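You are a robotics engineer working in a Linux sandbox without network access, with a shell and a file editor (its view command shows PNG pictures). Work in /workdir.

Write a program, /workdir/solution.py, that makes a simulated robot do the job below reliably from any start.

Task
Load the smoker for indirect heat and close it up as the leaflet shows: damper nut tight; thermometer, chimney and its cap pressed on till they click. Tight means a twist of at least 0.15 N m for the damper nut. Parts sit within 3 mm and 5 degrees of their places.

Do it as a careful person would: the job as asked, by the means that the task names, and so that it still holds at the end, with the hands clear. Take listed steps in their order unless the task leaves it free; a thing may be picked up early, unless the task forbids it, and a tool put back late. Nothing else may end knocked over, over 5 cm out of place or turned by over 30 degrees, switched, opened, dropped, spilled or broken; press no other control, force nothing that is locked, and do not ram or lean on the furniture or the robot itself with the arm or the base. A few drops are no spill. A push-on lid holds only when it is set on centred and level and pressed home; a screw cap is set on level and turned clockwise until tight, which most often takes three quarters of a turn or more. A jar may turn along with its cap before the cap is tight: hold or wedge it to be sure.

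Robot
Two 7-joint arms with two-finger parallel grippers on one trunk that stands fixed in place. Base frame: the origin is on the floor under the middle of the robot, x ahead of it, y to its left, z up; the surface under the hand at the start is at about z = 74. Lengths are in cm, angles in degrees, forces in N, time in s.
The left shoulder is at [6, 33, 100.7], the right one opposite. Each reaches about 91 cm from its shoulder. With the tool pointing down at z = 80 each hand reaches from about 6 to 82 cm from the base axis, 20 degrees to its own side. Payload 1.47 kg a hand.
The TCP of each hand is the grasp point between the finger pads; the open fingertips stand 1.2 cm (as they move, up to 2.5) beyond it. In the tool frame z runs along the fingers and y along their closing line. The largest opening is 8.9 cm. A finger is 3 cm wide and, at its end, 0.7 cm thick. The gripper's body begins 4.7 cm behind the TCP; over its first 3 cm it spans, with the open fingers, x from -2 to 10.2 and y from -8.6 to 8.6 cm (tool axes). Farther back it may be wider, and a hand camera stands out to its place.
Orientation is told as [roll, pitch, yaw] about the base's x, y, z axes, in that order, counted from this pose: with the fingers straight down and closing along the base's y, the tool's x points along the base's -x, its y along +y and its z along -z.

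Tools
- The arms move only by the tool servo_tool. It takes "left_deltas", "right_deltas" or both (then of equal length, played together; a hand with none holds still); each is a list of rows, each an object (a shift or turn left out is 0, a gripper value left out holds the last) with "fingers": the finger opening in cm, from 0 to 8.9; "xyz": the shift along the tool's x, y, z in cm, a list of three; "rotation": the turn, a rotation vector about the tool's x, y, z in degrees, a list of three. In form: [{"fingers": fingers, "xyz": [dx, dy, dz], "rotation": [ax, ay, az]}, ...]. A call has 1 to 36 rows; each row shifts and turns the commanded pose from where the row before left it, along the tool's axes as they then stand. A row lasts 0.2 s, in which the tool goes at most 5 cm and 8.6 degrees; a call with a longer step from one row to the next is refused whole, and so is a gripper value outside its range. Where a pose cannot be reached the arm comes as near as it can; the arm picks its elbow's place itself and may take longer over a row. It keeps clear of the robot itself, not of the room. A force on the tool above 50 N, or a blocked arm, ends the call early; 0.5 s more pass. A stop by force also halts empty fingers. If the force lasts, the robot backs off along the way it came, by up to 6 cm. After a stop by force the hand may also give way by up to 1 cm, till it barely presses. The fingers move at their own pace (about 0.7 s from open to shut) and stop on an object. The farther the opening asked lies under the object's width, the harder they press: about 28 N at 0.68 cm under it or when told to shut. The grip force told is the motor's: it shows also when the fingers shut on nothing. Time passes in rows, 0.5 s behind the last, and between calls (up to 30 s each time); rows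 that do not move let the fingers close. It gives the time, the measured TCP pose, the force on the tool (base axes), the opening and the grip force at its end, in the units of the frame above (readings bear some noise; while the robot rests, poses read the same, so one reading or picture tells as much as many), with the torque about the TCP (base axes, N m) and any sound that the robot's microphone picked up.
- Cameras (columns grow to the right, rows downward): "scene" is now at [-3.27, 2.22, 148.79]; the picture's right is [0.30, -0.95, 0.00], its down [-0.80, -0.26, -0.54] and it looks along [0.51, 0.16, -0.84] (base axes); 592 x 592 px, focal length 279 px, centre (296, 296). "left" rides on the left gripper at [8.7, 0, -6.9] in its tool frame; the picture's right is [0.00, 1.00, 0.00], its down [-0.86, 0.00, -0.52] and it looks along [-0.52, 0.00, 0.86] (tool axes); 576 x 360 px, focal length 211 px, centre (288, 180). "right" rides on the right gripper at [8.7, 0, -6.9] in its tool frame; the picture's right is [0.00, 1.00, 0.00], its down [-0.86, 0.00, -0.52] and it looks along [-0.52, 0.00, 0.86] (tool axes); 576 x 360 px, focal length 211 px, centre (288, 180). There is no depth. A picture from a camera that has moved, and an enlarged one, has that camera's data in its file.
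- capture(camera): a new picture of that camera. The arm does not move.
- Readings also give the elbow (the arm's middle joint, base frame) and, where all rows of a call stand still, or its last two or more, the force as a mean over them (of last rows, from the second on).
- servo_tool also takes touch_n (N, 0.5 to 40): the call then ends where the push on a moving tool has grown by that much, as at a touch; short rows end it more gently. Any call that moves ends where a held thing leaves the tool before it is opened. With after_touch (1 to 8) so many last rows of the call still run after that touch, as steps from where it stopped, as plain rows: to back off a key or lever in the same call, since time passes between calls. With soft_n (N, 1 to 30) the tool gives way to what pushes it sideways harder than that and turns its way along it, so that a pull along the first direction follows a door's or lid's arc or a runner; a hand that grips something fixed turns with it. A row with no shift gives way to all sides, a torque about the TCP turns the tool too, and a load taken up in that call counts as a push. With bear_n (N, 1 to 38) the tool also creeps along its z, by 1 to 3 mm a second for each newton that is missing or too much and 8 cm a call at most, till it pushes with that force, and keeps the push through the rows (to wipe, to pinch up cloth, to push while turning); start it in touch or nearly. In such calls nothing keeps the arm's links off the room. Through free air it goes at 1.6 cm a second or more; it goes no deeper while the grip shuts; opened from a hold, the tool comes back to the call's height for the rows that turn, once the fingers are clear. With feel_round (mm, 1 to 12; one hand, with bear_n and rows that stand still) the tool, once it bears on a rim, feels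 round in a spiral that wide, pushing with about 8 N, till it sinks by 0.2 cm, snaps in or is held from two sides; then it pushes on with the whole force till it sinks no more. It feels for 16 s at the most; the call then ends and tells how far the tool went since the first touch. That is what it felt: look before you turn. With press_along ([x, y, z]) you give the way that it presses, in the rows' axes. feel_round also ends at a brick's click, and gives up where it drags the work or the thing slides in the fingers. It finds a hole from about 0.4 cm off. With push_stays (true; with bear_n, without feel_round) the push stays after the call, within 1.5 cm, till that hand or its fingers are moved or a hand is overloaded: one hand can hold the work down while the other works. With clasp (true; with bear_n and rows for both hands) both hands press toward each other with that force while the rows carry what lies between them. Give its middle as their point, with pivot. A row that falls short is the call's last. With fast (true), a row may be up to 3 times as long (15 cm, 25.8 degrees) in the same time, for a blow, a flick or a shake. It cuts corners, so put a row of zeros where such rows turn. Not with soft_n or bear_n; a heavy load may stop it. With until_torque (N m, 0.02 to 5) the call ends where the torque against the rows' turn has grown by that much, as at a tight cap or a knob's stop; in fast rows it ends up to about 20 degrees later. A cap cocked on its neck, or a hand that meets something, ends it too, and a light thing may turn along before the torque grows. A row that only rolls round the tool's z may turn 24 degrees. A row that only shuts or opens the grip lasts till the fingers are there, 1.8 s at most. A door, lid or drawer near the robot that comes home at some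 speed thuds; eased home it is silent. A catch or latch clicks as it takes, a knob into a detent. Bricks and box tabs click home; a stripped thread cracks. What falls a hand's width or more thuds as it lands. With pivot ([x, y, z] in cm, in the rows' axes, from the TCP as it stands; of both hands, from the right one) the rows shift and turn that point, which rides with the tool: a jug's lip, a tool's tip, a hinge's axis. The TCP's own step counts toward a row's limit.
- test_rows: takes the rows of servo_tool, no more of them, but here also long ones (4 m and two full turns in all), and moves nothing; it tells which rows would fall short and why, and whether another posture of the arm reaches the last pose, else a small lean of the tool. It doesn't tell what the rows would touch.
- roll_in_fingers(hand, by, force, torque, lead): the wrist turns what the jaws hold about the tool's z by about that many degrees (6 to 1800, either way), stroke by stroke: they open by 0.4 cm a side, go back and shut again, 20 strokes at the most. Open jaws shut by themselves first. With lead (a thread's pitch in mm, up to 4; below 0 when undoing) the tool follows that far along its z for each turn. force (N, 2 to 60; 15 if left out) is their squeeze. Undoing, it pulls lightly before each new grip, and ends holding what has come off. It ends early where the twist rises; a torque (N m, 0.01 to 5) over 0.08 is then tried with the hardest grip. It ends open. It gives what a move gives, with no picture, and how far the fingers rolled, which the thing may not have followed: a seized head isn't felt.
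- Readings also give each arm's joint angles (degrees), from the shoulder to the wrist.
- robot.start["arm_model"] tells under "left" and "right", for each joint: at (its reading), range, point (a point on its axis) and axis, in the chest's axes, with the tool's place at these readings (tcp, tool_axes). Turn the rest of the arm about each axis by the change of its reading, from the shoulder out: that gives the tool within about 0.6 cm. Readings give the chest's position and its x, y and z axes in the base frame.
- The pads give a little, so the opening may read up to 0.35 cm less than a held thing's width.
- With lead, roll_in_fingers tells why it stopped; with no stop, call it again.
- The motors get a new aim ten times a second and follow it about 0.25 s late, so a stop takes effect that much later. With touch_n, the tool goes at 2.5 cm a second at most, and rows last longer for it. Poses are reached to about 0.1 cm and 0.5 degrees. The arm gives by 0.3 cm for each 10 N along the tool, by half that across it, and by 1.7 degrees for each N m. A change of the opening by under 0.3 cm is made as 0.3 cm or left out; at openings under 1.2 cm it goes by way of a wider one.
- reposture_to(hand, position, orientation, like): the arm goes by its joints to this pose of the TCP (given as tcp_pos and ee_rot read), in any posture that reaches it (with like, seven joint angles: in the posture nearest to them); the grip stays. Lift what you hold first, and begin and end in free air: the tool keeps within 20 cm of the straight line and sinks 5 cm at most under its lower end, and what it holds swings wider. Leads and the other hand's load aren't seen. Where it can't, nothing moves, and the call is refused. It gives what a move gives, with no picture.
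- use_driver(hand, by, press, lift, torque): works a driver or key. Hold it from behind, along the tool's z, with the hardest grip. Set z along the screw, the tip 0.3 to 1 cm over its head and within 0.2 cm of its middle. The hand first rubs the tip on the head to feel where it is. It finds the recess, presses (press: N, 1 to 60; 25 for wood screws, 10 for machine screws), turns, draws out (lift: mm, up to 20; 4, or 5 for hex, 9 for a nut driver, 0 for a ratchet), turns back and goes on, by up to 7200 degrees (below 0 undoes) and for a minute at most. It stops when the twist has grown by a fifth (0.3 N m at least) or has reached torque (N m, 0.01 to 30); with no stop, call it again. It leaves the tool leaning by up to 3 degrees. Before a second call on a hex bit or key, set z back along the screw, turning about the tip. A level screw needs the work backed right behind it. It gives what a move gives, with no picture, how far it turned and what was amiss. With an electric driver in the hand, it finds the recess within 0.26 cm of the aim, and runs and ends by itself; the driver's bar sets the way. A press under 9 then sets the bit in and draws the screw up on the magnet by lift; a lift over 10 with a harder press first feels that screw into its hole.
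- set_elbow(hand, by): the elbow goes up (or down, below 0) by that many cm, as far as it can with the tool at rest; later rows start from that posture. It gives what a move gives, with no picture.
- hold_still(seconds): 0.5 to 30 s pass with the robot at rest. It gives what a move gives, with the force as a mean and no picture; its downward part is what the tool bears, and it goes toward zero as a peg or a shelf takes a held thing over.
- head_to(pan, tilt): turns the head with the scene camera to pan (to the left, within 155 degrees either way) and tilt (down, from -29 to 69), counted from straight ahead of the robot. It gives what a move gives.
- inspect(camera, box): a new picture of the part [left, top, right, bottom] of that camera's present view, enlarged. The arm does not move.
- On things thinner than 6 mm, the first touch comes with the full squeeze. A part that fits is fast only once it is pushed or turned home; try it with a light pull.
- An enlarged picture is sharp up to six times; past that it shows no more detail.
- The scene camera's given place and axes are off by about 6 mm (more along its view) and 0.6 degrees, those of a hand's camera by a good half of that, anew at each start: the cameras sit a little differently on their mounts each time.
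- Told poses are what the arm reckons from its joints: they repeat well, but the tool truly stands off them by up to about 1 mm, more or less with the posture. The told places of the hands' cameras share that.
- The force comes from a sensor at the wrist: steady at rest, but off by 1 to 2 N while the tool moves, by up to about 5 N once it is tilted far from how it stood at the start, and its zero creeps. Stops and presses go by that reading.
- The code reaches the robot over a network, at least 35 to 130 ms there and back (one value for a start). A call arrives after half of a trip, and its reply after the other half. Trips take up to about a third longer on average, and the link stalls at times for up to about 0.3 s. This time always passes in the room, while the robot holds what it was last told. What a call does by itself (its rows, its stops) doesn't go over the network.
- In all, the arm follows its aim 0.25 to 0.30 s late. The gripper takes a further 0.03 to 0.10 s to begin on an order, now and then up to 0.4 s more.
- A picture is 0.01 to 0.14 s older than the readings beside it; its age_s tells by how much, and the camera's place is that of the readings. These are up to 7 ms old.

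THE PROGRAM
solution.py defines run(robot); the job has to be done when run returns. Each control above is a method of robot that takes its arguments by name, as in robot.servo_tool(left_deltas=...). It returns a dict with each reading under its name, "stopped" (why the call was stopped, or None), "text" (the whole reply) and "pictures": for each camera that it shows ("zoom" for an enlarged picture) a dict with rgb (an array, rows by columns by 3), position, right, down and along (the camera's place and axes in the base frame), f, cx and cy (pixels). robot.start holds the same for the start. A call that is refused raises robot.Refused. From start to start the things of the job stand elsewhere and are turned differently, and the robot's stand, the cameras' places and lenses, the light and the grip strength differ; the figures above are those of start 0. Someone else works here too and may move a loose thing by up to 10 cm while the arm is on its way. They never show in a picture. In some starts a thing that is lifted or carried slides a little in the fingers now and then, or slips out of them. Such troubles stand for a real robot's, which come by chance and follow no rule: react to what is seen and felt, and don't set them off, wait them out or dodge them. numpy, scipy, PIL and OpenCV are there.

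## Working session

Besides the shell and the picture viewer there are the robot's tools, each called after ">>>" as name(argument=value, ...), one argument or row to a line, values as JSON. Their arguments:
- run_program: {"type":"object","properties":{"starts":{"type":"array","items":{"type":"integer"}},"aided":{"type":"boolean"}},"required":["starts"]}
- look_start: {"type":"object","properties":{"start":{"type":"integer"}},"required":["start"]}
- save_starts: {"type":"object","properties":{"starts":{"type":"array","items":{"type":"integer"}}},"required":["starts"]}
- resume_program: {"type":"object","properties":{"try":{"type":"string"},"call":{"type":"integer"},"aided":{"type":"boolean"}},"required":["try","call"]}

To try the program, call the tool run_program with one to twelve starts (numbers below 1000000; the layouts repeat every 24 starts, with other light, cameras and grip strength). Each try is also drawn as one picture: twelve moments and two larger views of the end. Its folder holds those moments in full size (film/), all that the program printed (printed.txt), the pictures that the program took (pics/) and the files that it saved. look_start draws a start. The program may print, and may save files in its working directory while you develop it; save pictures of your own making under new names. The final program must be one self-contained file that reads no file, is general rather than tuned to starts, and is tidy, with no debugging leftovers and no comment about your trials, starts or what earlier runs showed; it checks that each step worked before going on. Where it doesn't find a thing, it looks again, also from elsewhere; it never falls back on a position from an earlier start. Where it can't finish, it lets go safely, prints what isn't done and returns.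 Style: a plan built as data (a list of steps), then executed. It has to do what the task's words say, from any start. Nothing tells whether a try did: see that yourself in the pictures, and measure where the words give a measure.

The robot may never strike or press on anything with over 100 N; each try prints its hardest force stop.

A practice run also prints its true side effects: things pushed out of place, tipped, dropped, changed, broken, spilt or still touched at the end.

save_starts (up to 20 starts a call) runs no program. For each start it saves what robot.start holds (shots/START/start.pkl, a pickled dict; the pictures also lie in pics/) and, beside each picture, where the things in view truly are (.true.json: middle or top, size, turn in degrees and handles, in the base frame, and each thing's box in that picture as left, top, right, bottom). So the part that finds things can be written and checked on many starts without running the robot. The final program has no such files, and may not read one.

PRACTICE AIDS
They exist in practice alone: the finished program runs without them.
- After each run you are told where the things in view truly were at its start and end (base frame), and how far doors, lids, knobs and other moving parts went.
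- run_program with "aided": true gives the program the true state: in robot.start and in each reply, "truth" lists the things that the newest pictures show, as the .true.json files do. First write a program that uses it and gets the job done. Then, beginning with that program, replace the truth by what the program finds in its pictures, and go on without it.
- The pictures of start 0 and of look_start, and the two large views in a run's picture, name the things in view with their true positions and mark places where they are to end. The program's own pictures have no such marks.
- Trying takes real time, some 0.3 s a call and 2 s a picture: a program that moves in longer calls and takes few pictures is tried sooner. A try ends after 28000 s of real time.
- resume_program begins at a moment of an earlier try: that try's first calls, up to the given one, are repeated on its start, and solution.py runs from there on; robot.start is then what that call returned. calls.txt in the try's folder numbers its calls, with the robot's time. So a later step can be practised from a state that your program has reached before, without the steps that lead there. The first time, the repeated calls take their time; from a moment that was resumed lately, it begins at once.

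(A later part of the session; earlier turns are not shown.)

```bash
cd /workdir; wc -l src/*.py; cat src/70_handling.py
```

```text
    28 src/00_head.py
   206 src/10_geometry.py
   266 src/20_models.py
   522 src/30_vision.py
   214 src/40_arm.py
   251 src/50_planning.py
   267 src/60_scene.py
   422 src/70_handling.py
   387 src/80_job.py
  2563 total
# ---------------------------------------------------------------------------------------- handling

IN_HAND, SLID = (0.4, 0.05, 0.5, 1, 8, 1), (1, 0.2, 1, 4, 25, 4)
IN_PLACE = (0.4, 0.4, 0.001, 0.01, 0.01, 4)
NUDGES = [(0, 0), (0, 0.14), (0, -0.14), (0.22, 0), (-0.22, 0), (0, 0.28), (0, -0.28),
          *product((0.25, -0.25), (0.2, -0.2)), (0, 0.07), (0, -0.07)]
NO_ACCESS = 20                    # the cost of getting at a part where there is no way to
TIGHT = 7                         # the cost from which a way is worth easing
LEEWAY = 4                        # how far the firebox may be left from where it stood


class OutOfReach(Setback):
    """Neither hand has a way to a part."""


class Handler:
    """Takes the things of a scene from place to place."""

    def __init__(self, scene):
        self.scene = scene
        self.jolted = False       # whether something has fallen onto the smoker
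        self.failed = []          # the tool's poses in the grips that have come to nothing
        self.lane = []            # the firebox at the places from which it has been drawn, to be kept clear

    # Planning.

    def mishaps(self, transfer):
        """How often a grip like the transfer's has come to nothing."""
        pick = transfer.ends[0]
        return sum(length((pick - pose)[:3, 3]) < 0.7 and np.abs(np.sum(pick * pose, axis=0)[:3]).min() > 0.975
                   for pose in self.failed)

    def options(self, parts, goals, max_tilt):
        scene = self.scene
        found = [way for part in parts for way in transfers(scene.arms, part, goals, scene.things, max_tilt)]
        return sorted(found, key=lambda way: way.cost + 0.3 * scene.parked(way.arm) + 4 * self.mishaps(way))

    def choose(self, parts, goals, max_tilt):
        """The best transfer of one of the parts to one of the goals that an arm can follow, or None."""
        scene, refused = self.scene, []
        for transfer in self.options(parts, goals, max_tilt):
            arm, part, (pick, place) = transfer.arm, transfer.part, transfer.ends
            if any(arm is other and max(gap(pick, a) + gap(place, b)) < 14 for other, a, b in refused):
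                continue
            scene.make_way(arm)
            above_pick, above_place = (scene.hover_over(arm, pose, 7, transfer.opening) for pose in (pick, place))
            there = route(arm, scene.relief(), arm.pose, above_pick, min(arm.opening, transfer.opening))
            onward = there and route(arm, scene.relief(part), above_pick, above_place, transfer.hold.width,
                                     apply(inverse(transfer.carry), part.kind.shape.surface))
            if onward and arm.can_follow([*there, pick]) and arm.can_follow([*there, *onward, place]):
                return transfer
            refused.append((arm, pick, place))
            if len(refused) == 20:
                break
        return None

    def access(self, part, goal=None, max_tilt=MAX_TILT):
        """What the easiest grip costs that an arm has a way to: on a part where it lies, or else at a goal."""
        scene, pose, grips, refused = self.scene, part.pose if goal is None else goal, [], []
        site = Site(scene.arms, scene.things, part, apply(pose, part.kind.shape.middle))
        for hold in part.kind.holds:
            tools = (pose @ part.kind.symmetries[None] @ grips_of(hold)[0][:, None]).reshape(-1, 4, 4)
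            costs, _ = site.pick_costs(tools, hold.width) if goal is None else site.place_costs(tools, hold.width, max_tilt)
            grips += [(costs[a, i], scene.arms[a], tools[i], hold.width + 1.2) for a, i in np.argwhere(costs < NO_ACCESS)]
        for cost, arm, tool, opening in sorted(grips, key=lambda grip: grip[0])[:150]:
            if len(refused) < 8 and not any(arm is other and gap(tool, tried)[1] < 14 for other, tried in refused):
                if route(arm, site.coarse, PARKED[arm.name], scene.hover_over(arm, tool, 7, opening), opening):
                    return cost
                refused.append((arm, tool))
        return NO_ACCESS

    def free_spots(self, part):
        """Free places on the bench that lie well apart, those in easy reach of both arms first."""
        bench, relief = self.scene.bench, Relief(self.scene.besides(part) + self.lane)
        radius = length((part.kind.shape.corners - part.kind.shape.middle)[:, :2]).max()
        spots = np.array([bench.pose @ frame(x, y) for x, y in product(range(-30, 18, 2), range(-46, 47, 2))
                          if abs(x) + min(radius, 11) < 29 and abs(y) + min(radius, 11) < 45])
        room = np.vstack([circle(r, 0.1) for r in np.arange(0.5, radius + 2)])
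        spots = spots[relief.lift(spots, room, 1) <= 0]
        costs = length(spots[:, :2, 3] - (40, 0)) + 3 * relief.lift(spots, circle(radius + 5, 0), 2)
        chosen = []
        for spot in spots[np.argsort(costs)]:
            if all(gap(spot, other)[0] > 9 for other in chosen):
                chosen.append(spot)
        return chosen

    def stage(self, part, suits=lambda trial: True):
        """Moves a part to a free place, to lie there in a way that suits. Tells whether there was a way.

        A round part that lies on its head may be set down on its side, to topple from there.
        """
        kind, rests = part.kind, list(part.kind.rests)
        if kind.fold == 0 and tilt_of(part.pose) > 95:
            rests.append(lying(kind.shape, 85))
        for spot, rest in product(self.free_spots(part)[:6], rests):
            yaws = (0,) if kind.fold == 0 and not tilt_of(rest) else range(0, 360 // (kind.fold or 1), 45)
            poses = [spot @ frame(yaw=yaw) @ rest for yaw in yaws]
            if self.options([part], poses, MAX_TILT):
                poses = [pose for pose in poses if suits(replace(part, pose=pose))]
                transfer = poses and self.choose([part], poses, MAX_TILT)
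                if transfer:
                    with self.holding(transfer):
                        self.set_aside(transfer)
                    return True
        return False

    def extricate(self, part):
        """Drags a part that is hemmed in to where it can be gripped. Tells whether there was such a place."""
        scene, relief, best, least = self.scene, Relief(self.scene.besides(part), part.middle), None, NO_ACCESS
        for distance in (1.5, 3, 4.5, 6) if self.access(part) == NO_ACCESS else ():
            for way in ways_from(part.pose, distance, range(0, 360, 45)):
                if distance / 2 < least and relief.lift(way, part.kind.shape.surface, 0).max() < 0.25:
                    with scene.supposing(part, way[-1]):
                        total = self.access(part) + distance / 2
                    best, least = (way[-1], total) if total < least else (best, least)
        if best is not None:
            self.drag(part, best)
            part.views = ()
            scene.examine(part)
        return best is not None

    def make_room(self, box, cost):
        """Draws the firebox toward the robot if that makes some cost clearly less. Tells whether it did."""
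        scene, best, least = self.scene, None, cost() - 1.5
        relief = Relief([thing for thing in scene.things if box not in thing.stack])
        footprint = box.kind.shape.surface * (1, 1, 0) + (0, 0, 0.1)
        for distance in LEEWAY * np.arange(1, 5):
            free = [way[-1] for way in ways_from(box.pose, distance, (180, 160, 200, 140, 220))
                    if relief.lift(way, footprint, 0.5).max() <= 0
                    and apply(inverse(scene.bench.pose) @ way[-1], footprint)[:, 0].min() > -30]
            if free and distance / 4 < least:
                with scene.supposing(box, free[0]):
                    total = cost() + distance / 4
                best, least = (free[0], total) if total < least else (best, least)
        if best is not None:
            self.lane.append(Thing(FIREBOX, box.pose))
            self.slide_firebox(box, best)
        return best is not None

    def berth(self, box):
        """The nearest pose in which the firebox may be left."""
        away = (box.pose - (self.lane or [box])[0].pose)[:2, 3]
        return frame(*unit(away) * min(LEEWAY - length(away), 0)) @ box.pose

    # Carrying.

    @contextmanager
    def holding(self, transfer):
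        """Picks the part up. After a setback it is put back, or looked for if it has left the fingers."""
        arm, part = transfer.arm, transfer.part
        riders = {thing: inverse(part.pose) @ thing.pose for thing in self.scene.things if part in thing.stack[:-1]}
        try:
            self.pick(transfer)
            yield
        except Setback as setback:
            if not isinstance(setback, Lost):
                self.failed.append(transfer.ends[0])
            if arm.load and arm.grips():
                with suppress(Setback):
                    arm.move(self.scene.hover_over(arm, arm.pose, max(transfer.goal[2, 3] + 8 - part.pose[2, 3], 3)), step=1.5)
                    self.set_aside(transfer._replace(goal=transfer.origin, drop=0), insist=True)
            if arm.load:
                self.jolted |= any(thing.kind is FIREBOX and lies_over(part.middle, thing) for thing in self.scene.things)
                self.lay_down(arm)
                self.scene.look_for(part)
                self.scene.find([part])
            raise
        finally:
            for rider, seat in riders.items():
                rider.pose, rider.views = part.pose @ seat, ()

    def pick(self, transfer):
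        scene, arm, part, hold = self.scene, transfer.arm, transfer.part, transfer.hold
        scene.go(arm, scene.hover_over(arm, part.pose @ transfer.grip, 7, transfer.opening), transfer.opening)
        for height in (HEAD_ROOM, 0):
            if not scene.refit(part, [arm.look_at(part)], reach=0.6):
                self.back_off(arm, part, "is not where it was")
            scene.relocate(part, nearest_turn(part.kind, part.pose, transfer.origin))
            target = raised(part.pose @ transfer.grip, height)
            arm.align(raised(target, arm.pose[2, 3] - target[2, 3]), 0.12)
            if arm.blocked_from(target):
                self.back_off(arm, part, "is hemmed in")
        arm.align(target, 0.12)
        arm.set_fingers(hold.width - hold.squeeze)
        if not arm.grips() or abs(arm.opening - hold.width) > 0.4:
            arm.set_fingers(transfer.opening)
            self.back_off(arm, part, "was not gripped as it should be")
        slack = (inverse(arm.pose) @ part.pose - inverse(transfer.grip))[:3, 3]
        arm.take(part, frame(slack[0], 0, slack[2]) @ inverse(transfer.carry))
        if np.allclose(transfer.grip, transfer.carry):
            part.trace = trace_of(part, arm.look_at(part), scene.things)
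        arm.move(raised(arm.pose, 1), step=0.5)
        arm.move(scene.hover_over(arm, raised(arm.pose, -1), 4), step=1.5)
        self.check_load(arm, arm.look_at(part))

    def back_off(self, arm, part, reason):
        arm.move(self.scene.hover_over(arm, arm.pose, 4), step=2)
        self.scene.look_for(part)
        raise Setback(f"the {part.kind.name} {reason}")

    def check_load(self, arm, view):
        """Finds out whether the part has slid in the fingers, and how far."""
        part, others = arm.load, self.scene.besides(arm.load)
        outline = apply(part.pose, part.kind.shape.outline(apply(inverse(part.pose), view.eye))[0])
        if part.kind.small and hidden_by(others, outline, view.eye).any():
            return
        before = support_of(part, visible_edges(part, [view], others))
        for trace, spread, reach in ((part.trace, IN_HAND, 0.9), (None, SLID, 1.8)):
            trial = Thing(part.kind, part.pose, trace=trace)
            fit([trial], [view], others, spread, reach, view.tool[:3, :3])
            if trial.support > max(before + CLEARLY, SURE):
                arm.take(part, inverse(view.tool) @ nearest_turn(part.kind, trial.pose, part.pose))
            if max(trial.support, before) > SURE:
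                break
        part.trace = trace_of(part, view, others)

    def let_go(self, arm):
        if arm.load:
            arm.release()
        arm.set_fingers(release_opening(arm.opening))
        arm.move(raised(arm.pose, 2), step=0.7)
        arm.move(self.scene.hover_over(arm, raised(arm.pose, -2), 8), step=2)

    def lay_down(self, arm):
        """Lowers what is still in the fingers onto whatever lies below, and lets go."""
        if arm.grips():
            with suppress(Lost):
                arm.feel_to(raised(arm.pose, TABLE - apply(arm.pose, arm.load_points)[:, 2].min()), 3)
        self.let_go(arm)

    def set_aside(self, transfer, insist=False):
        """Sets the part in hand down at the transfer's goal, as a loose thing."""
        arm, part = transfer.arm, transfer.part
        landing = Landing(self, transfer, self.scene.bench, Fit(), insist)
        landing.bring()
        if not landing.lower(landing.drop or -0.5) and landing.height > landing.drop + 1.5 and not insist:
            raise Setback(f"something is in the way of the {part.kind.name}")
        self.let_go(arm)
        part.pose = nearest_turn(part.kind, transfer.goal, part.pose) if part.kind.fold else transfer.goal
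        if not self.scene.refit(part, [arm.look_at(part)]):
            self.scene.look_for(part)

    # Working on a part where it is.

    def reach(self, part, grips, costs, opening, price=lambda arm, poses: 0):
        """Brings an arm to just over the handiest of some tool poses in a part's frame."""
        scene = self.scene
        poses = (part.pose @ part.kind.symmetries[None] @ grips[:, None]).reshape(-1, 4, 4)
        totals, drops = Site(scene.arms, scene.things, part, poses[0, :3, 3]).place_costs(poses, opening, MAX_TILT)
        totals += [np.repeat(costs, len(part.kind.symmetries)) + price(arm, poses) + 0.3 * arm.effort(poses).clip(0, 4)
                   for arm in scene.arms]
        totals[:, drops > 0] = np.inf
        for which, index in zip(*np.unravel_index(np.argsort(totals, axis=None)[:12], totals.shape)):
            arm, pose = scene.arms[which], poses[index]
            with suppress(Setback):
                if np.isfinite(totals[which, index]):
                    scene.go(arm, scene.hover_over(arm, pose, 6, opening + 0.1), opening, then=[pose])
                    arm.move(raised(pose, 1.8), step=2)
                    arm.align(raised(pose, 1.8))
                    return arm, pose
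        raise OutOfReach(f"no hand can get at the {part.kind.name}")

    def grip_in_place(self, part, hold, price=lambda arm, poses: 0):
        grips, _, costs = grips_of(hold)
        arm, pose = self.reach(part, grips, costs, hold.width + 1.2, price)
        if arm.blocked_from(pose):
            self.let_go(arm)
            raise Setback(f"the fingers do not get round the {part.kind.name}")
        arm.set_fingers(hold.width - hold.squeeze)
        if not arm.grips():
            self.let_go(arm)
            raise Setback(f"the fingers missed the {part.kind.name}")
        return arm

    @contextmanager
    def touching(self, part, opening, way=((-1, 0.2),), price=lambda arm, poses: 0):
        """Sets the fingertips on top of a part, by way of some heights over it with a step length for each.

        Gives the arm, and how much higher than expected it met the part.
        """
        arm, pose = self.reach(part, *touches_of(part.kind, opening), opening, price)
        try:
            if not any(arm.feel_to(raised(pose, height), 2.5, step) for height, step in way):
                raise Setback(f"the fingertips missed the {part.kind.name}")
            yield arm, arm.pose[2, 3] - pose[2, 3]
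        finally:
            arm.rise(1.2)
            arm.move(self.scene.hover_over(arm, arm.pose, 5), step=2)

    def feel_top(self, part, arms):
        """Feels gently, with an upright hand, how high a part's top lies. Returns the height and the arm that felt it."""
        def price(arm, poses):
            return np.where(arm in arms, tilt_of(poses @ DOWN) + 3 * arm.strain(poses), np.inf)

        with self.touching(part, part.kind.straddle, ((0.8, 0.15), (-0.06, 0.025), (-0.8, 0.025)), price) as (arm, excess):
            return apply(part.pose, part.kind.shape.corners)[:, 2].max() + excess, arm

    def drag(self, part, goal):
        """Slides a part a little way with the fingertips on its top. Returns the arm that did it."""
        motion = slide(part.pose, goal, part.kind.shape.middle)
        lag = frame(*0.07 * unit(apply(motion, part.middle) - part.middle))
        for opening in (2.5, 0) if abs(yaw_of(motion)) > 3 else (0,):
            with suppress(OutOfReach), self.touching(part, opening) as (arm, _):
                arm.rub_to(lag @ motion @ arm.pose, 3)
                self.scene.relocate(part, goal)
                return arm
        raise OutOfReach(f"no fingertip can get at the {part.kind.name}")

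    def shove(self, part, hold, motion):
        """Grips a part where it stands and slides it, with all that is in it."""
        arm = self.grip_in_place(part, hold)
        start = arm.pose
        try:
            for _ in range(2):
                if gap(arm.pose, motion @ start)[0] > 0.1:
                    arm.servo(rows_through(arm.pose, pace(arm.pose, [motion @ start], 0.3, 1)) + [{}])
            self.scene.relocate(part, slide(start, arm.pose, (0, 0, 0)) @ part.pose)
        finally:
            part.views = ()
            self.let_go(arm)
        self.scene.examine(part)

    def slide_firebox(self, box, goal):
        """Slides the open firebox by the side of its rim that is nearest the robot."""
        rims = [Hold(((*point, 12.28),), 0.85, 1, (1.5,), spins=(spin, spin + 180))
                for point, spin in (((13.62, 0), 90), ((-13.62, 0), 90), ((0, 9.12), 0), ((0, -9.12), 0))]
        self.shove(box, min(rims, key=lambda rim: apply(box.pose, rim.points[0])[0]), goal @ inverse(box.pose))


class Fit(NamedTuple):
    """How a part goes into its place."""
    entry: float = 0              # the height over its place from which it has to fit in
    pin: bool = False             # whether it goes onto a pin or into a hole
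    max_tilt: float = 35          # of the tool
    detour: tuple = (0, 0)        # how far aside it comes down to its entry
    slack: float = 0.3            # the height over its place under which nothing else can stop it


class Landing:
    """A carried part's way to its place."""

    def __init__(self, handler, transfer, base, fit, insist=False):
        self.handler, self.transfer, self.base, self.fit, self.insist = handler, transfer, base, fit, insist
        self.scene, self.arm, self.part, self.drop = handler.scene, transfer.arm, transfer.part, transfer.drop
        self.seat, self.planned = inverse(base.pose) @ transfer.goal, inverse(transfer.carry)

    def tool(self, height=0.0, aside=(0, 0)):
        """The tool's pose when the part is at a height over its place, and aside from it along the base's axes."""
        goal = self.base.pose @ frame(*aside) @ self.seat
        if self.part.kind.fold == 0:
            goal = nearest_turn(self.part.kind, goal, goal @ self.transfer.carry @ self.arm.load_pose)
        return raised(goal @ inverse(self.arm.load_pose), height)

    @property
    def height(self):
        """How high the part is over its place."""
        return self.arm.pose[2, 3] - self.tool()[2, 3]

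    def allow_for_slide(self):
        """Makes sure that the hand still has room at the place after the part has slid in it."""
        distance, angle = gap(self.planned, self.arm.load_pose)
        if distance > 0.25 or angle > 3:
            site = Site([self.arm], self.scene.things, self.part, self.tool()[:3, 3])
            costs, drops = site.place_costs(self.tool()[None], self.transfer.hold.width, self.fit.max_tilt + 20)
            if np.isfinite(costs.min()):
                self.drop, self.planned = drops[0], self.arm.load_pose
            elif self.insist:
                self.arm.take(self.part, inverse(self.transfer.carry))
            else:
                raise Setback(f"the {self.part.kind.name} has slid too far in the fingers")

    def bring(self):
        """Carries the part to just over its place."""
        scene, arm, detour = self.scene, self.arm, self.fit.detour
        self.allow_for_slide()
        lowest = self.tool(self.drop, detour)
        above = scene.hover_over(arm, lowest, max(scene.relief().lift(lowest[None], arm.load_points, 1)[0] + 1.5, 5))
        scene.go(arm, above)
        self.sight()
        arm.align(self.tool(self.height, detour))

    def sight(self):
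        """Looks at the part in hand and at what it goes onto, in one view."""
        scene, part = self.scene, self.part
        near = np.vstack([apply(part.pose, part.kind.shape.hull), part.middle + block(-6, 6, -6, 6, -5, -5)])
        view = self.arm.look(near if part.kind.small else None)
        self.handler.check_load(self.arm, view)
        self.allow_for_slide()
        shown = [thing for thing in self.base.stack if thing is not scene.bench and scene.shows([view], thing)]
        if shown and max(support_of(thing, visible_edges(thing, [view], scene.things)) for thing in shown) < 0.12:
            raise Setback(f"the {self.base.kind.name} is not where it was")

    def lower(self, height, aside=(0, 0), step=0.16):
        """Lowers the part to a height over its place, or till it touches. Tells whether it got there."""
        self.arm.align(self.tool(self.height, aside))
        if self.height > height:
            self.arm.feel_to(self.tool(height, aside), 3, step)
        return self.height < (height + 0.3 if height > 0 else self.fit.slack)

    def land(self):
        """Brings the part down till it rests. Where it catches on an edge, the way in is felt for."""
        arm, entry = self.arm, self.fit.entry
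        self.bring()
        last_look = max(entry + 0.7, self.drop)
        if self.height > last_look + 1 and self.lower(last_look, self.fit.detour, 0.4):
            self.sight()
        for nudge in [(0, 0)] * 3 if self.fit.pin else NUDGES:
            if self.lower(self.drop or -0.3, nudge):
                return
            if self.height > max(entry, self.drop) + 0.9:
                break
            if (self.fit.pin or self.height < entry - 1) and self.feel_in():
                return
            arm.move(raised(arm.pose, max(entry + 0.7 - self.height, 0) if self.fit.pin else 0.6), step=0.6)
            self.sight()
        raise Setback(f"the {self.part.kind.name} does not go down")

    def feel_in(self):
        self.arm.bear_down(6, feel_round=4)
        if self.height < self.fit.entry - 0.3:
            self.arm.feel_to(raised(self.arm.pose, min((self.drop or -0.3) - self.height, -0.1)), 3, 0.16)
        return self.height < self.drop + self.fit.slack
```

```bash
cd /workdir; cat src/80_job.py
```

```text
# --------------------------------------------------------------------------------------------- job

ATTEMPTS = 8
TOLERANCE = np.array([0.3, 5])    # how far and by what angle a part may be off its place


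class Job:
    """Works through a plan. A step is taken again if it suffers a setback, or if its part has left its place."""

    def __init__(self, robot, plan):
        self.plan = plan
        self.scene = Scene(robot, [FIREBOX, BOARD] + [step.part for step in plan if isinstance(step, Put)])
        self.handler = Handler(self.scene)
        self.done = {}            # the thing that each finished step has dealt with
        self.tries = Counter()

    @property
    def left(self):
        return [step for step in self.plan if step not in self.done]

    def work(self):
        while self.left and self.tries[self.left[0]] < ATTEMPTS:
            self.attempt(self.left[0])
            self.done = {step: part for step, part in self.done.items() if not part or part.base}

    def attempt(self, step):
        self.tries[step] += 1
        try:
            self.empty_hands()
            if self.tries[step] % 3 == 0:
                self.scene.survey()
            self.done[step] = step.perform(self)
            del self.tries[step]
            if self.handler.jolted:
                self.review()
        except Exception as setback:
            print(f"Trying to {step}: {setback}.")

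    def review(self):
        """Looks whether a fall has knocked a part out of its place."""
        scene, self.handler.jolted = self.scene, False
        views = scene.look_round(self.the(FIREBOX).middle, 15, 3)
        for step, part in self.done.items():
            if isinstance(step, Put) and not part.fast and scene.shows(views, part):
                part.views = ()
                if not scene.refit(part, views, IN_PLACE, gain=0.15) and not step.fit.entry:
                    scene.look_for(part)
                elif not step.sits_well(self, part, 1.3):
                    part.base = None

    def empty_hands(self):
        for arm in self.scene.arms:
            if arm.load:
                self.handler.lay_down(arm)

    def retire(self):
        """Lets go of whatever is held and takes the hands clear."""
        with suppress(Setback):
            self.empty_hands()
        for arm in self.scene.arms:
            with suppress(Setback):
                self.scene.park(arm)

    def the(self, kind):
        return self.scene.find([thing for thing in self.scene.inventory if thing.kind is kind])[0]

    def loose(self, kind):
        return self.scene.find([thing for thing in self.scene.inventory if thing.kind is kind and not thing.base])

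    def next_up(self, kind):
        """The loose parts of a kind that may be taken: not those that lie at a place, and strays in the firebox first."""
        puts, parts = [step for step in self.left if isinstance(step, Put) and step.part is kind], self.loose(kind)
        parts = [part for part in parts if not any(put.accepts(self, part) for put in puts)] or parts
        return [part for part in parts if part.middle[2] > TABLE + 3 and lies_over(part.middle, self.the(FIREBOX))] or parts

    def make_room(self, cost):
        """Draws the firebox, if it is open, to where a cost is clearly less. Tells whether it did."""
        return not self.the(LID).base and self.handler.make_room(self.the(FIREBOX), cost)

    def reopen(self):
        """Takes the lid off again, so that what has got behind the smoker can be fetched."""
        if self.the(LID).base and self.handler.stage(self.the(LID)):
            self.done = {step: part for step, part in self.done.items() if not isinstance(step, (Fetch, PushBack))}


class Survey:
    def __str__(self):
        return "find the parts"

    def perform(self, job):
        for _ in range(3):
            if job.scene.things != job.scene.inventory:
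                job.scene.survey()


@dataclass(frozen=True, eq=False)
class Put:
    part: Kind
    onto: Kind
    place: tuple                  # of the part's origin, in the frame of what it goes onto
    fit: Fit = Fit()

    def __str__(self):
        return f"put the {self.part.name} in its place"

    def goal(self, job):
        return job.the(self.onto).pose @ frame(*self.place)

    def goals(self, job):
        """The goal, and the poses in which the part may be let go over it when the fingers find no room."""
        goal, pivot, angle = self.goal(job), frame(*self.part.shape.middle), self.part.may_tip
        leans = [turn(**{axis: sign * angle}) for axis, sign in product("xy", BOTH) if angle]
        return [goal] + [goal @ pivot @ lean @ inverse(pivot) for lean in leans]

    def perform(self, job):
        scene, base = job.scene, job.the(self.onto)
        if job.tries[self] > 1 or not base.views:
            scene.examine(base)
        for part in job.loose(self.part):
            if self.accepts(job, part):
                return self.verify(job, part, scene.look_round(part.middle, self.part.shape.radius + 2, 1))
        transfer = self.prepare(job)
        arm, part, clicks = transfer.arm, transfer.part, scene.clicks
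        with job.handler.holding(transfer):
            Landing(job.handler, transfer, base, self.fit).land()
            job.handler.let_go(arm)
        part.fast, part.sided = self.fit.pin and scene.clicks > clicks, False
        return self.verify(job, part, [arm.look_at(part)])

    def prepare(self, job):
        """A transfer of a part to the place. If there is no good one, the firebox or the part is shifted first."""
        handler = job.handler
        for _ in range(5):
            parts = job.next_up(self.part)
            if self.part not in (BRIQUETTE, STICK) or job.tries[self] > 1:
                job.scene.examine(parts[0])
            transfer = handler.choose(parts, self.goals(job), self.fit.max_tilt)
            part = transfer.part if transfer else parts[0]
            tight = not transfer or transfer.cost > TIGHT and self.part is not BRIQUETTE
            if tight and job.make_room(lambda: self.access(job, part)):
                continue
            if (not transfer or handler.mishaps(transfer)) and (self.stage(job, part) or handler.extricate(part)):
                continue
            if transfer:
                return transfer
            break
        if job.tries[self] > 1 and handler.access(part) > TIGHT:
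            job.reopen()
        raise Setback(f"there is no way to grip the {self.part.name}")

    def access(self, job, part):
        """What it costs to get at a part and at its place."""
        return job.handler.access(part) + min(job.handler.access(part, goal, self.fit.max_tilt) for goal in self.goals(job))

    def stage(self, job, part):
        """Moves a part to where it lies handy for its place. Tells whether there was a way."""
        goals, others = self.goals(job), job.scene.besides(part)
        return job.handler.stage(part, lambda trial: transfers(job.scene.arms, trial, goals, [*others, trial], self.fit.max_tilt))

    def seat(self, job, part):
        return nearest_turn(part.kind, self.goal(job), part.pose)

    def offset(self, job, part):
        """How far and by what angle a part is off its place."""
        seat = self.seat(job, part)
        return np.array([length(apply(seat, part.kind.shape.middle) - part.middle), gap(seat, part.pose)[1]])

    def sits_well(self, job, part, share=1.0):
        """Whether a part lies within a share of the tolerance of its place."""
        return np.all(self.offset(job, part) <= share * TOLERANCE)

    def accepts(self, job, part):
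        """Whether a part lies so near its place that there is no use in setting it in again."""
        share = 2.5 if part.kind in (BRIQUETTE, BASKET, PAN) else np.interp(job.tries[self], (2, 3, 4), (0.75, 1, 2.5))
        return not part.sided and self.sits_well(job, part, share)

    def measure(self, job, part, views):
        """Finds out how a part lies that has been left in its place, from more sides if there is a doubt."""
        scene, seat = job.scene, self.seat(job, part)
        level = slide(seat, part.pose, part.kind.shape.middle) @ seat
        scene.relocate(part, nearest_turn(part.kind, level, self.goal(job)))
        part.views = ()
        scene.refit(part, views, IN_PLACE, 0.5, gain=0 if part.kind.may_drop else 0.1)
        if part.kind is BRIQUETTE or part.support < SURE or not self.sits_well(job, part, 0.6):
            loose = part.stack[1:]
            views += scene.look_round(part.middle, part.kind.shape.radius + 2, 2, [11] * (len(loose) > 1))
            for thing in loose:
                thing.views = ()
                scene.refit(thing, views, IN_PLACE, 0.6)
            if not scene.refit(part, views, ANY_WAY, gain=0.1):
                scene.look_for(part)
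                raise Setback(f"the {part.kind.name} is not in its place")
        print(f"The {part.kind.name} is {{:.2f}} cm and {{:.1f}} degrees off its place.".format(*self.offset(job, part)))

    def verify(self, job, part, views):
        """Makes sure that a part sits in its place. A briquette is slid there; another part has to be set in again."""
        part.base = job.the(self.onto)
        try:
            self.measure(job, part, views)
            for share in (0.6, 0.7, 0.8, 0.9, 1, 1):
                if part.kind is BRIQUETTE and not self.sits_well(job, part, share):
                    with suppress(OutOfReach):
                        self.measure(job, part, [job.handler.drag(part, self.seat(job, part)).look_at(part)])
            if not (part.fast or self.accepts(job, part)):
                raise Setback(f"the {part.kind.name} is off its place")
        except Setback:
            part.base = None
            raise
        return part


@dataclass(frozen=True, eq=False)
class Centre:
    """Slides a part that has some play to the middle of its place."""
    put: Put

    def __str__(self):
        return f"centre the {self.put.part.name}"

    def perform(self, job):
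        part = job.the(self.put.part)
        for share in (0.6, 0.7, 0.8):
            if not self.put.sits_well(job, part, share):
                motion = slide(part.pose, self.put.seat(job, part), part.kind.shape.middle)
                job.handler.shove(part, part.kind.holds[0], motion)
        if not self.put.sits_well(job, part) and job.tries[self] < 3:
            raise Setback(f"the {part.kind.name} is off its place")


@dataclass(frozen=True, eq=False)
class Fetch:
    """Moves a part out from behind the smoker while that is open, if the lid would bar the way to it."""
    part: Kind
    lid: Put

    def __str__(self):
        return f"bring the {self.part.name} within reach"

    def barred(self, job, part):
        scene, box = job.scene, job.the(FIREBOX)
        with scene.supposing(box, job.handler.berth(box)), scene.supposing(job.the(LID), self.lid.goal(job)):
            return not part.base and job.handler.access(part) > TIGHT

    def perform(self, job):
        part = job.the(self.part)
        if self.barred(job, part):
            job.scene.examine(part)
            job.make_room(lambda: job.handler.access(part))
        if self.barred(job, part) and not job.handler.stage(part) and job.handler.extricate(part):
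            job.handler.stage(part)


class PushBack:
    """Slides the firebox back toward where it stood, if it has been drawn far from there."""

    def __str__(self):
        return "push the firebox back"

    def perform(self, job):
        box = job.the(FIREBOX)
        for _ in range(3):
            if gap(box.pose, job.handler.berth(box))[0] < 0.5:
                return None
            job.handler.slide_firebox(box, job.handler.berth(box))
        raise Setback("it does not slide")


@dataclass(frozen=True, eq=False)
class Tighten:
    part: Kind
    torque: float                 # N m
    lead: float                   # mm

    def __str__(self):
        return f"tighten the {self.part.name}"

    def perform(self, job):
        nut = job.the(self.part)
        upright = self.part.holds[0]._replace(depths=(0.3,), pitches=(0,))
        arm = job.handler.grip_in_place(nut, upright, lambda arm, poses: np.abs(arm.heading(poses)[1] - 130) / 40)
        try:
            arm.servo([{"rotation": [0, 0, 10]}] * 9 + [{}], bear_n=4)
            for _ in range(4):
                reply = arm.call("roll_in_fingers", hand=arm.name, by=1080, force=15, torque=self.torque, lead=self.lead)
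                if "torque asked for" in str(reply["stopped"]):
                    return nut
        finally:
            nut.base.views = ()
            job.handler.let_go(arm)
        raise Setback(f"the {self.part.name} does not get tight")


@dataclass(frozen=True, eq=False)
class TryOn:
    """Tells a part's like ends apart: the catch in the one that belongs on top holds up a cap that is set on loosely."""
    part: Kind
    cap: Put
    least: float                  # how far the cap's top then stands over the part's

    def __str__(self):
        return f"stand the {self.part.name} the right way up"

    def perform(self, job):
        part, cap = job.the(self.part), job.the(self.cap.part)
        clicks = job.scene.clicks
        if not cap.base:
            self.cap.perform(job)
        top, arm = job.handler.feel_top(cap, job.scene.arms)
        if job.scene.clicks > clicks:
            cap.fast, job.done[self.cap] = True, cap
            return part
        if not self.cap.stage(job, cap):
            raise Setback(f"there is no way to take the {cap.kind.name} off")
        rise = top - job.handler.feel_top(part, [arm])[0]
        print(f"The {cap.kind.name} stood {rise:.2f} cm over the {self.part.name}.")
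        if rise < self.least:
            part.pose, part.base, part.sided = part.pose @ self.part.flips[1], None, True
            raise Setback("it is upside down")
        return part


@dataclass(frozen=True, eq=False)
class Press:
    part: Kind

    def __str__(self):
        return f"press the {self.part.name} home"

    def perform(self, job):
        part = job.the(self.part)
        if not part.fast:
            clicks, part.base.views = job.scene.clicks, ()
            topmost = max((thing for thing in job.scene.things if length((thing.middle - part.middle)[:2]) < 1),
                          key=lambda thing: thing.middle[2])
            with job.handler.touching(topmost, topmost.kind.straddle) as (arm, _):
                for force in (16, 26, 36):
                    if job.scene.clicks == clicks:
                        arm.bear_down(force)
            if job.scene.clicks == clicks:
                raise Setback(f"the {self.part.name} did not click")
            part.fast = True
        return part


CELLS = ((-2.62, 5.03), (-2.62, -5.03), (-2.62, 0), (2.62, 0), (2.62, 5.03), (2.62, -5.03))
DEEP = Fit(6.9, slack=1.5)
SET_BASKET = Put(BASKET, FIREBOX, (-7.2, 0, 2.9), DEEP)
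SET_PAN = Put(PAN, FIREBOX, (7.2, 0, 2.9), DEEP)
CLOSE_UP = Put(LID, FIREBOX, (0, 0, 11.5), Fit(0.8))
SET_CAP = Put(CAP, LID, (8.8, 4, 6.2 + PIPE_LENGTH - 0.96), Fit(1.0, pin=True))
PLAN = [
    Survey(),
    SET_BASKET,
    Centre(SET_BASKET),
    *(Put(BRIQUETTE, BASKET, (x, y, 0.4), Fit(1.7)) for x, y in CELLS),
    Centre(SET_BASKET),
    *(Put(STICK, BASKET, (x, 0, 3.2)) for x in (-2.62, 2.62)),
    SET_PAN,
    Centre(SET_PAN),
    Put(BAFFLE, FIREBOX, (0, 0, 2.9), DEEP),
    Put(CUP, FIREBOX, (16.33, 0, 4.25), Fit(2.35, detour=(0.5, 0))),
    Put(GRATE, FIREBOX, (0, 0, 9.8), Fit(2.5)),
    Put(MEAT, FIREBOX, (7.2, 0, 10.27)),
    *(Fetch(part, CLOSE_UP) for part in (DAMPER, NUT, THERMOMETER, PIPE, CAP)),
    PushBack(),
    CLOSE_UP,
    Put(DAMPER, LID, (-7.5, 0, 6.2), Fit(2.1, pin=True)),
    Put(NUT, LID, (-7.5, 0, 7.45), Fit(0.85, pin=True)),
    Tighten(NUT, torque=0.22, lead=1),
    Put(THERMOMETER, LID, (6.6, -4.2, 7), Fit(1.2, pin=True)),
    Press(THERMOMETER),
    Put(PIPE, LID, (8.8, 4, 6.2), Fit(1.3, pin=True, max_tilt=50)),
    TryOn(PIPE, SET_CAP, least=2.72),
    Press(PIPE),
    SET_CAP,
    Press(CAP),
]


def run(robot):
    job = Job(robot, PLAN)
    try:
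        job.work()
    finally:
        job.retire()
        for task in dict.fromkeys(map(str, job.left)):
            print(f"Not done: {task}.")
```

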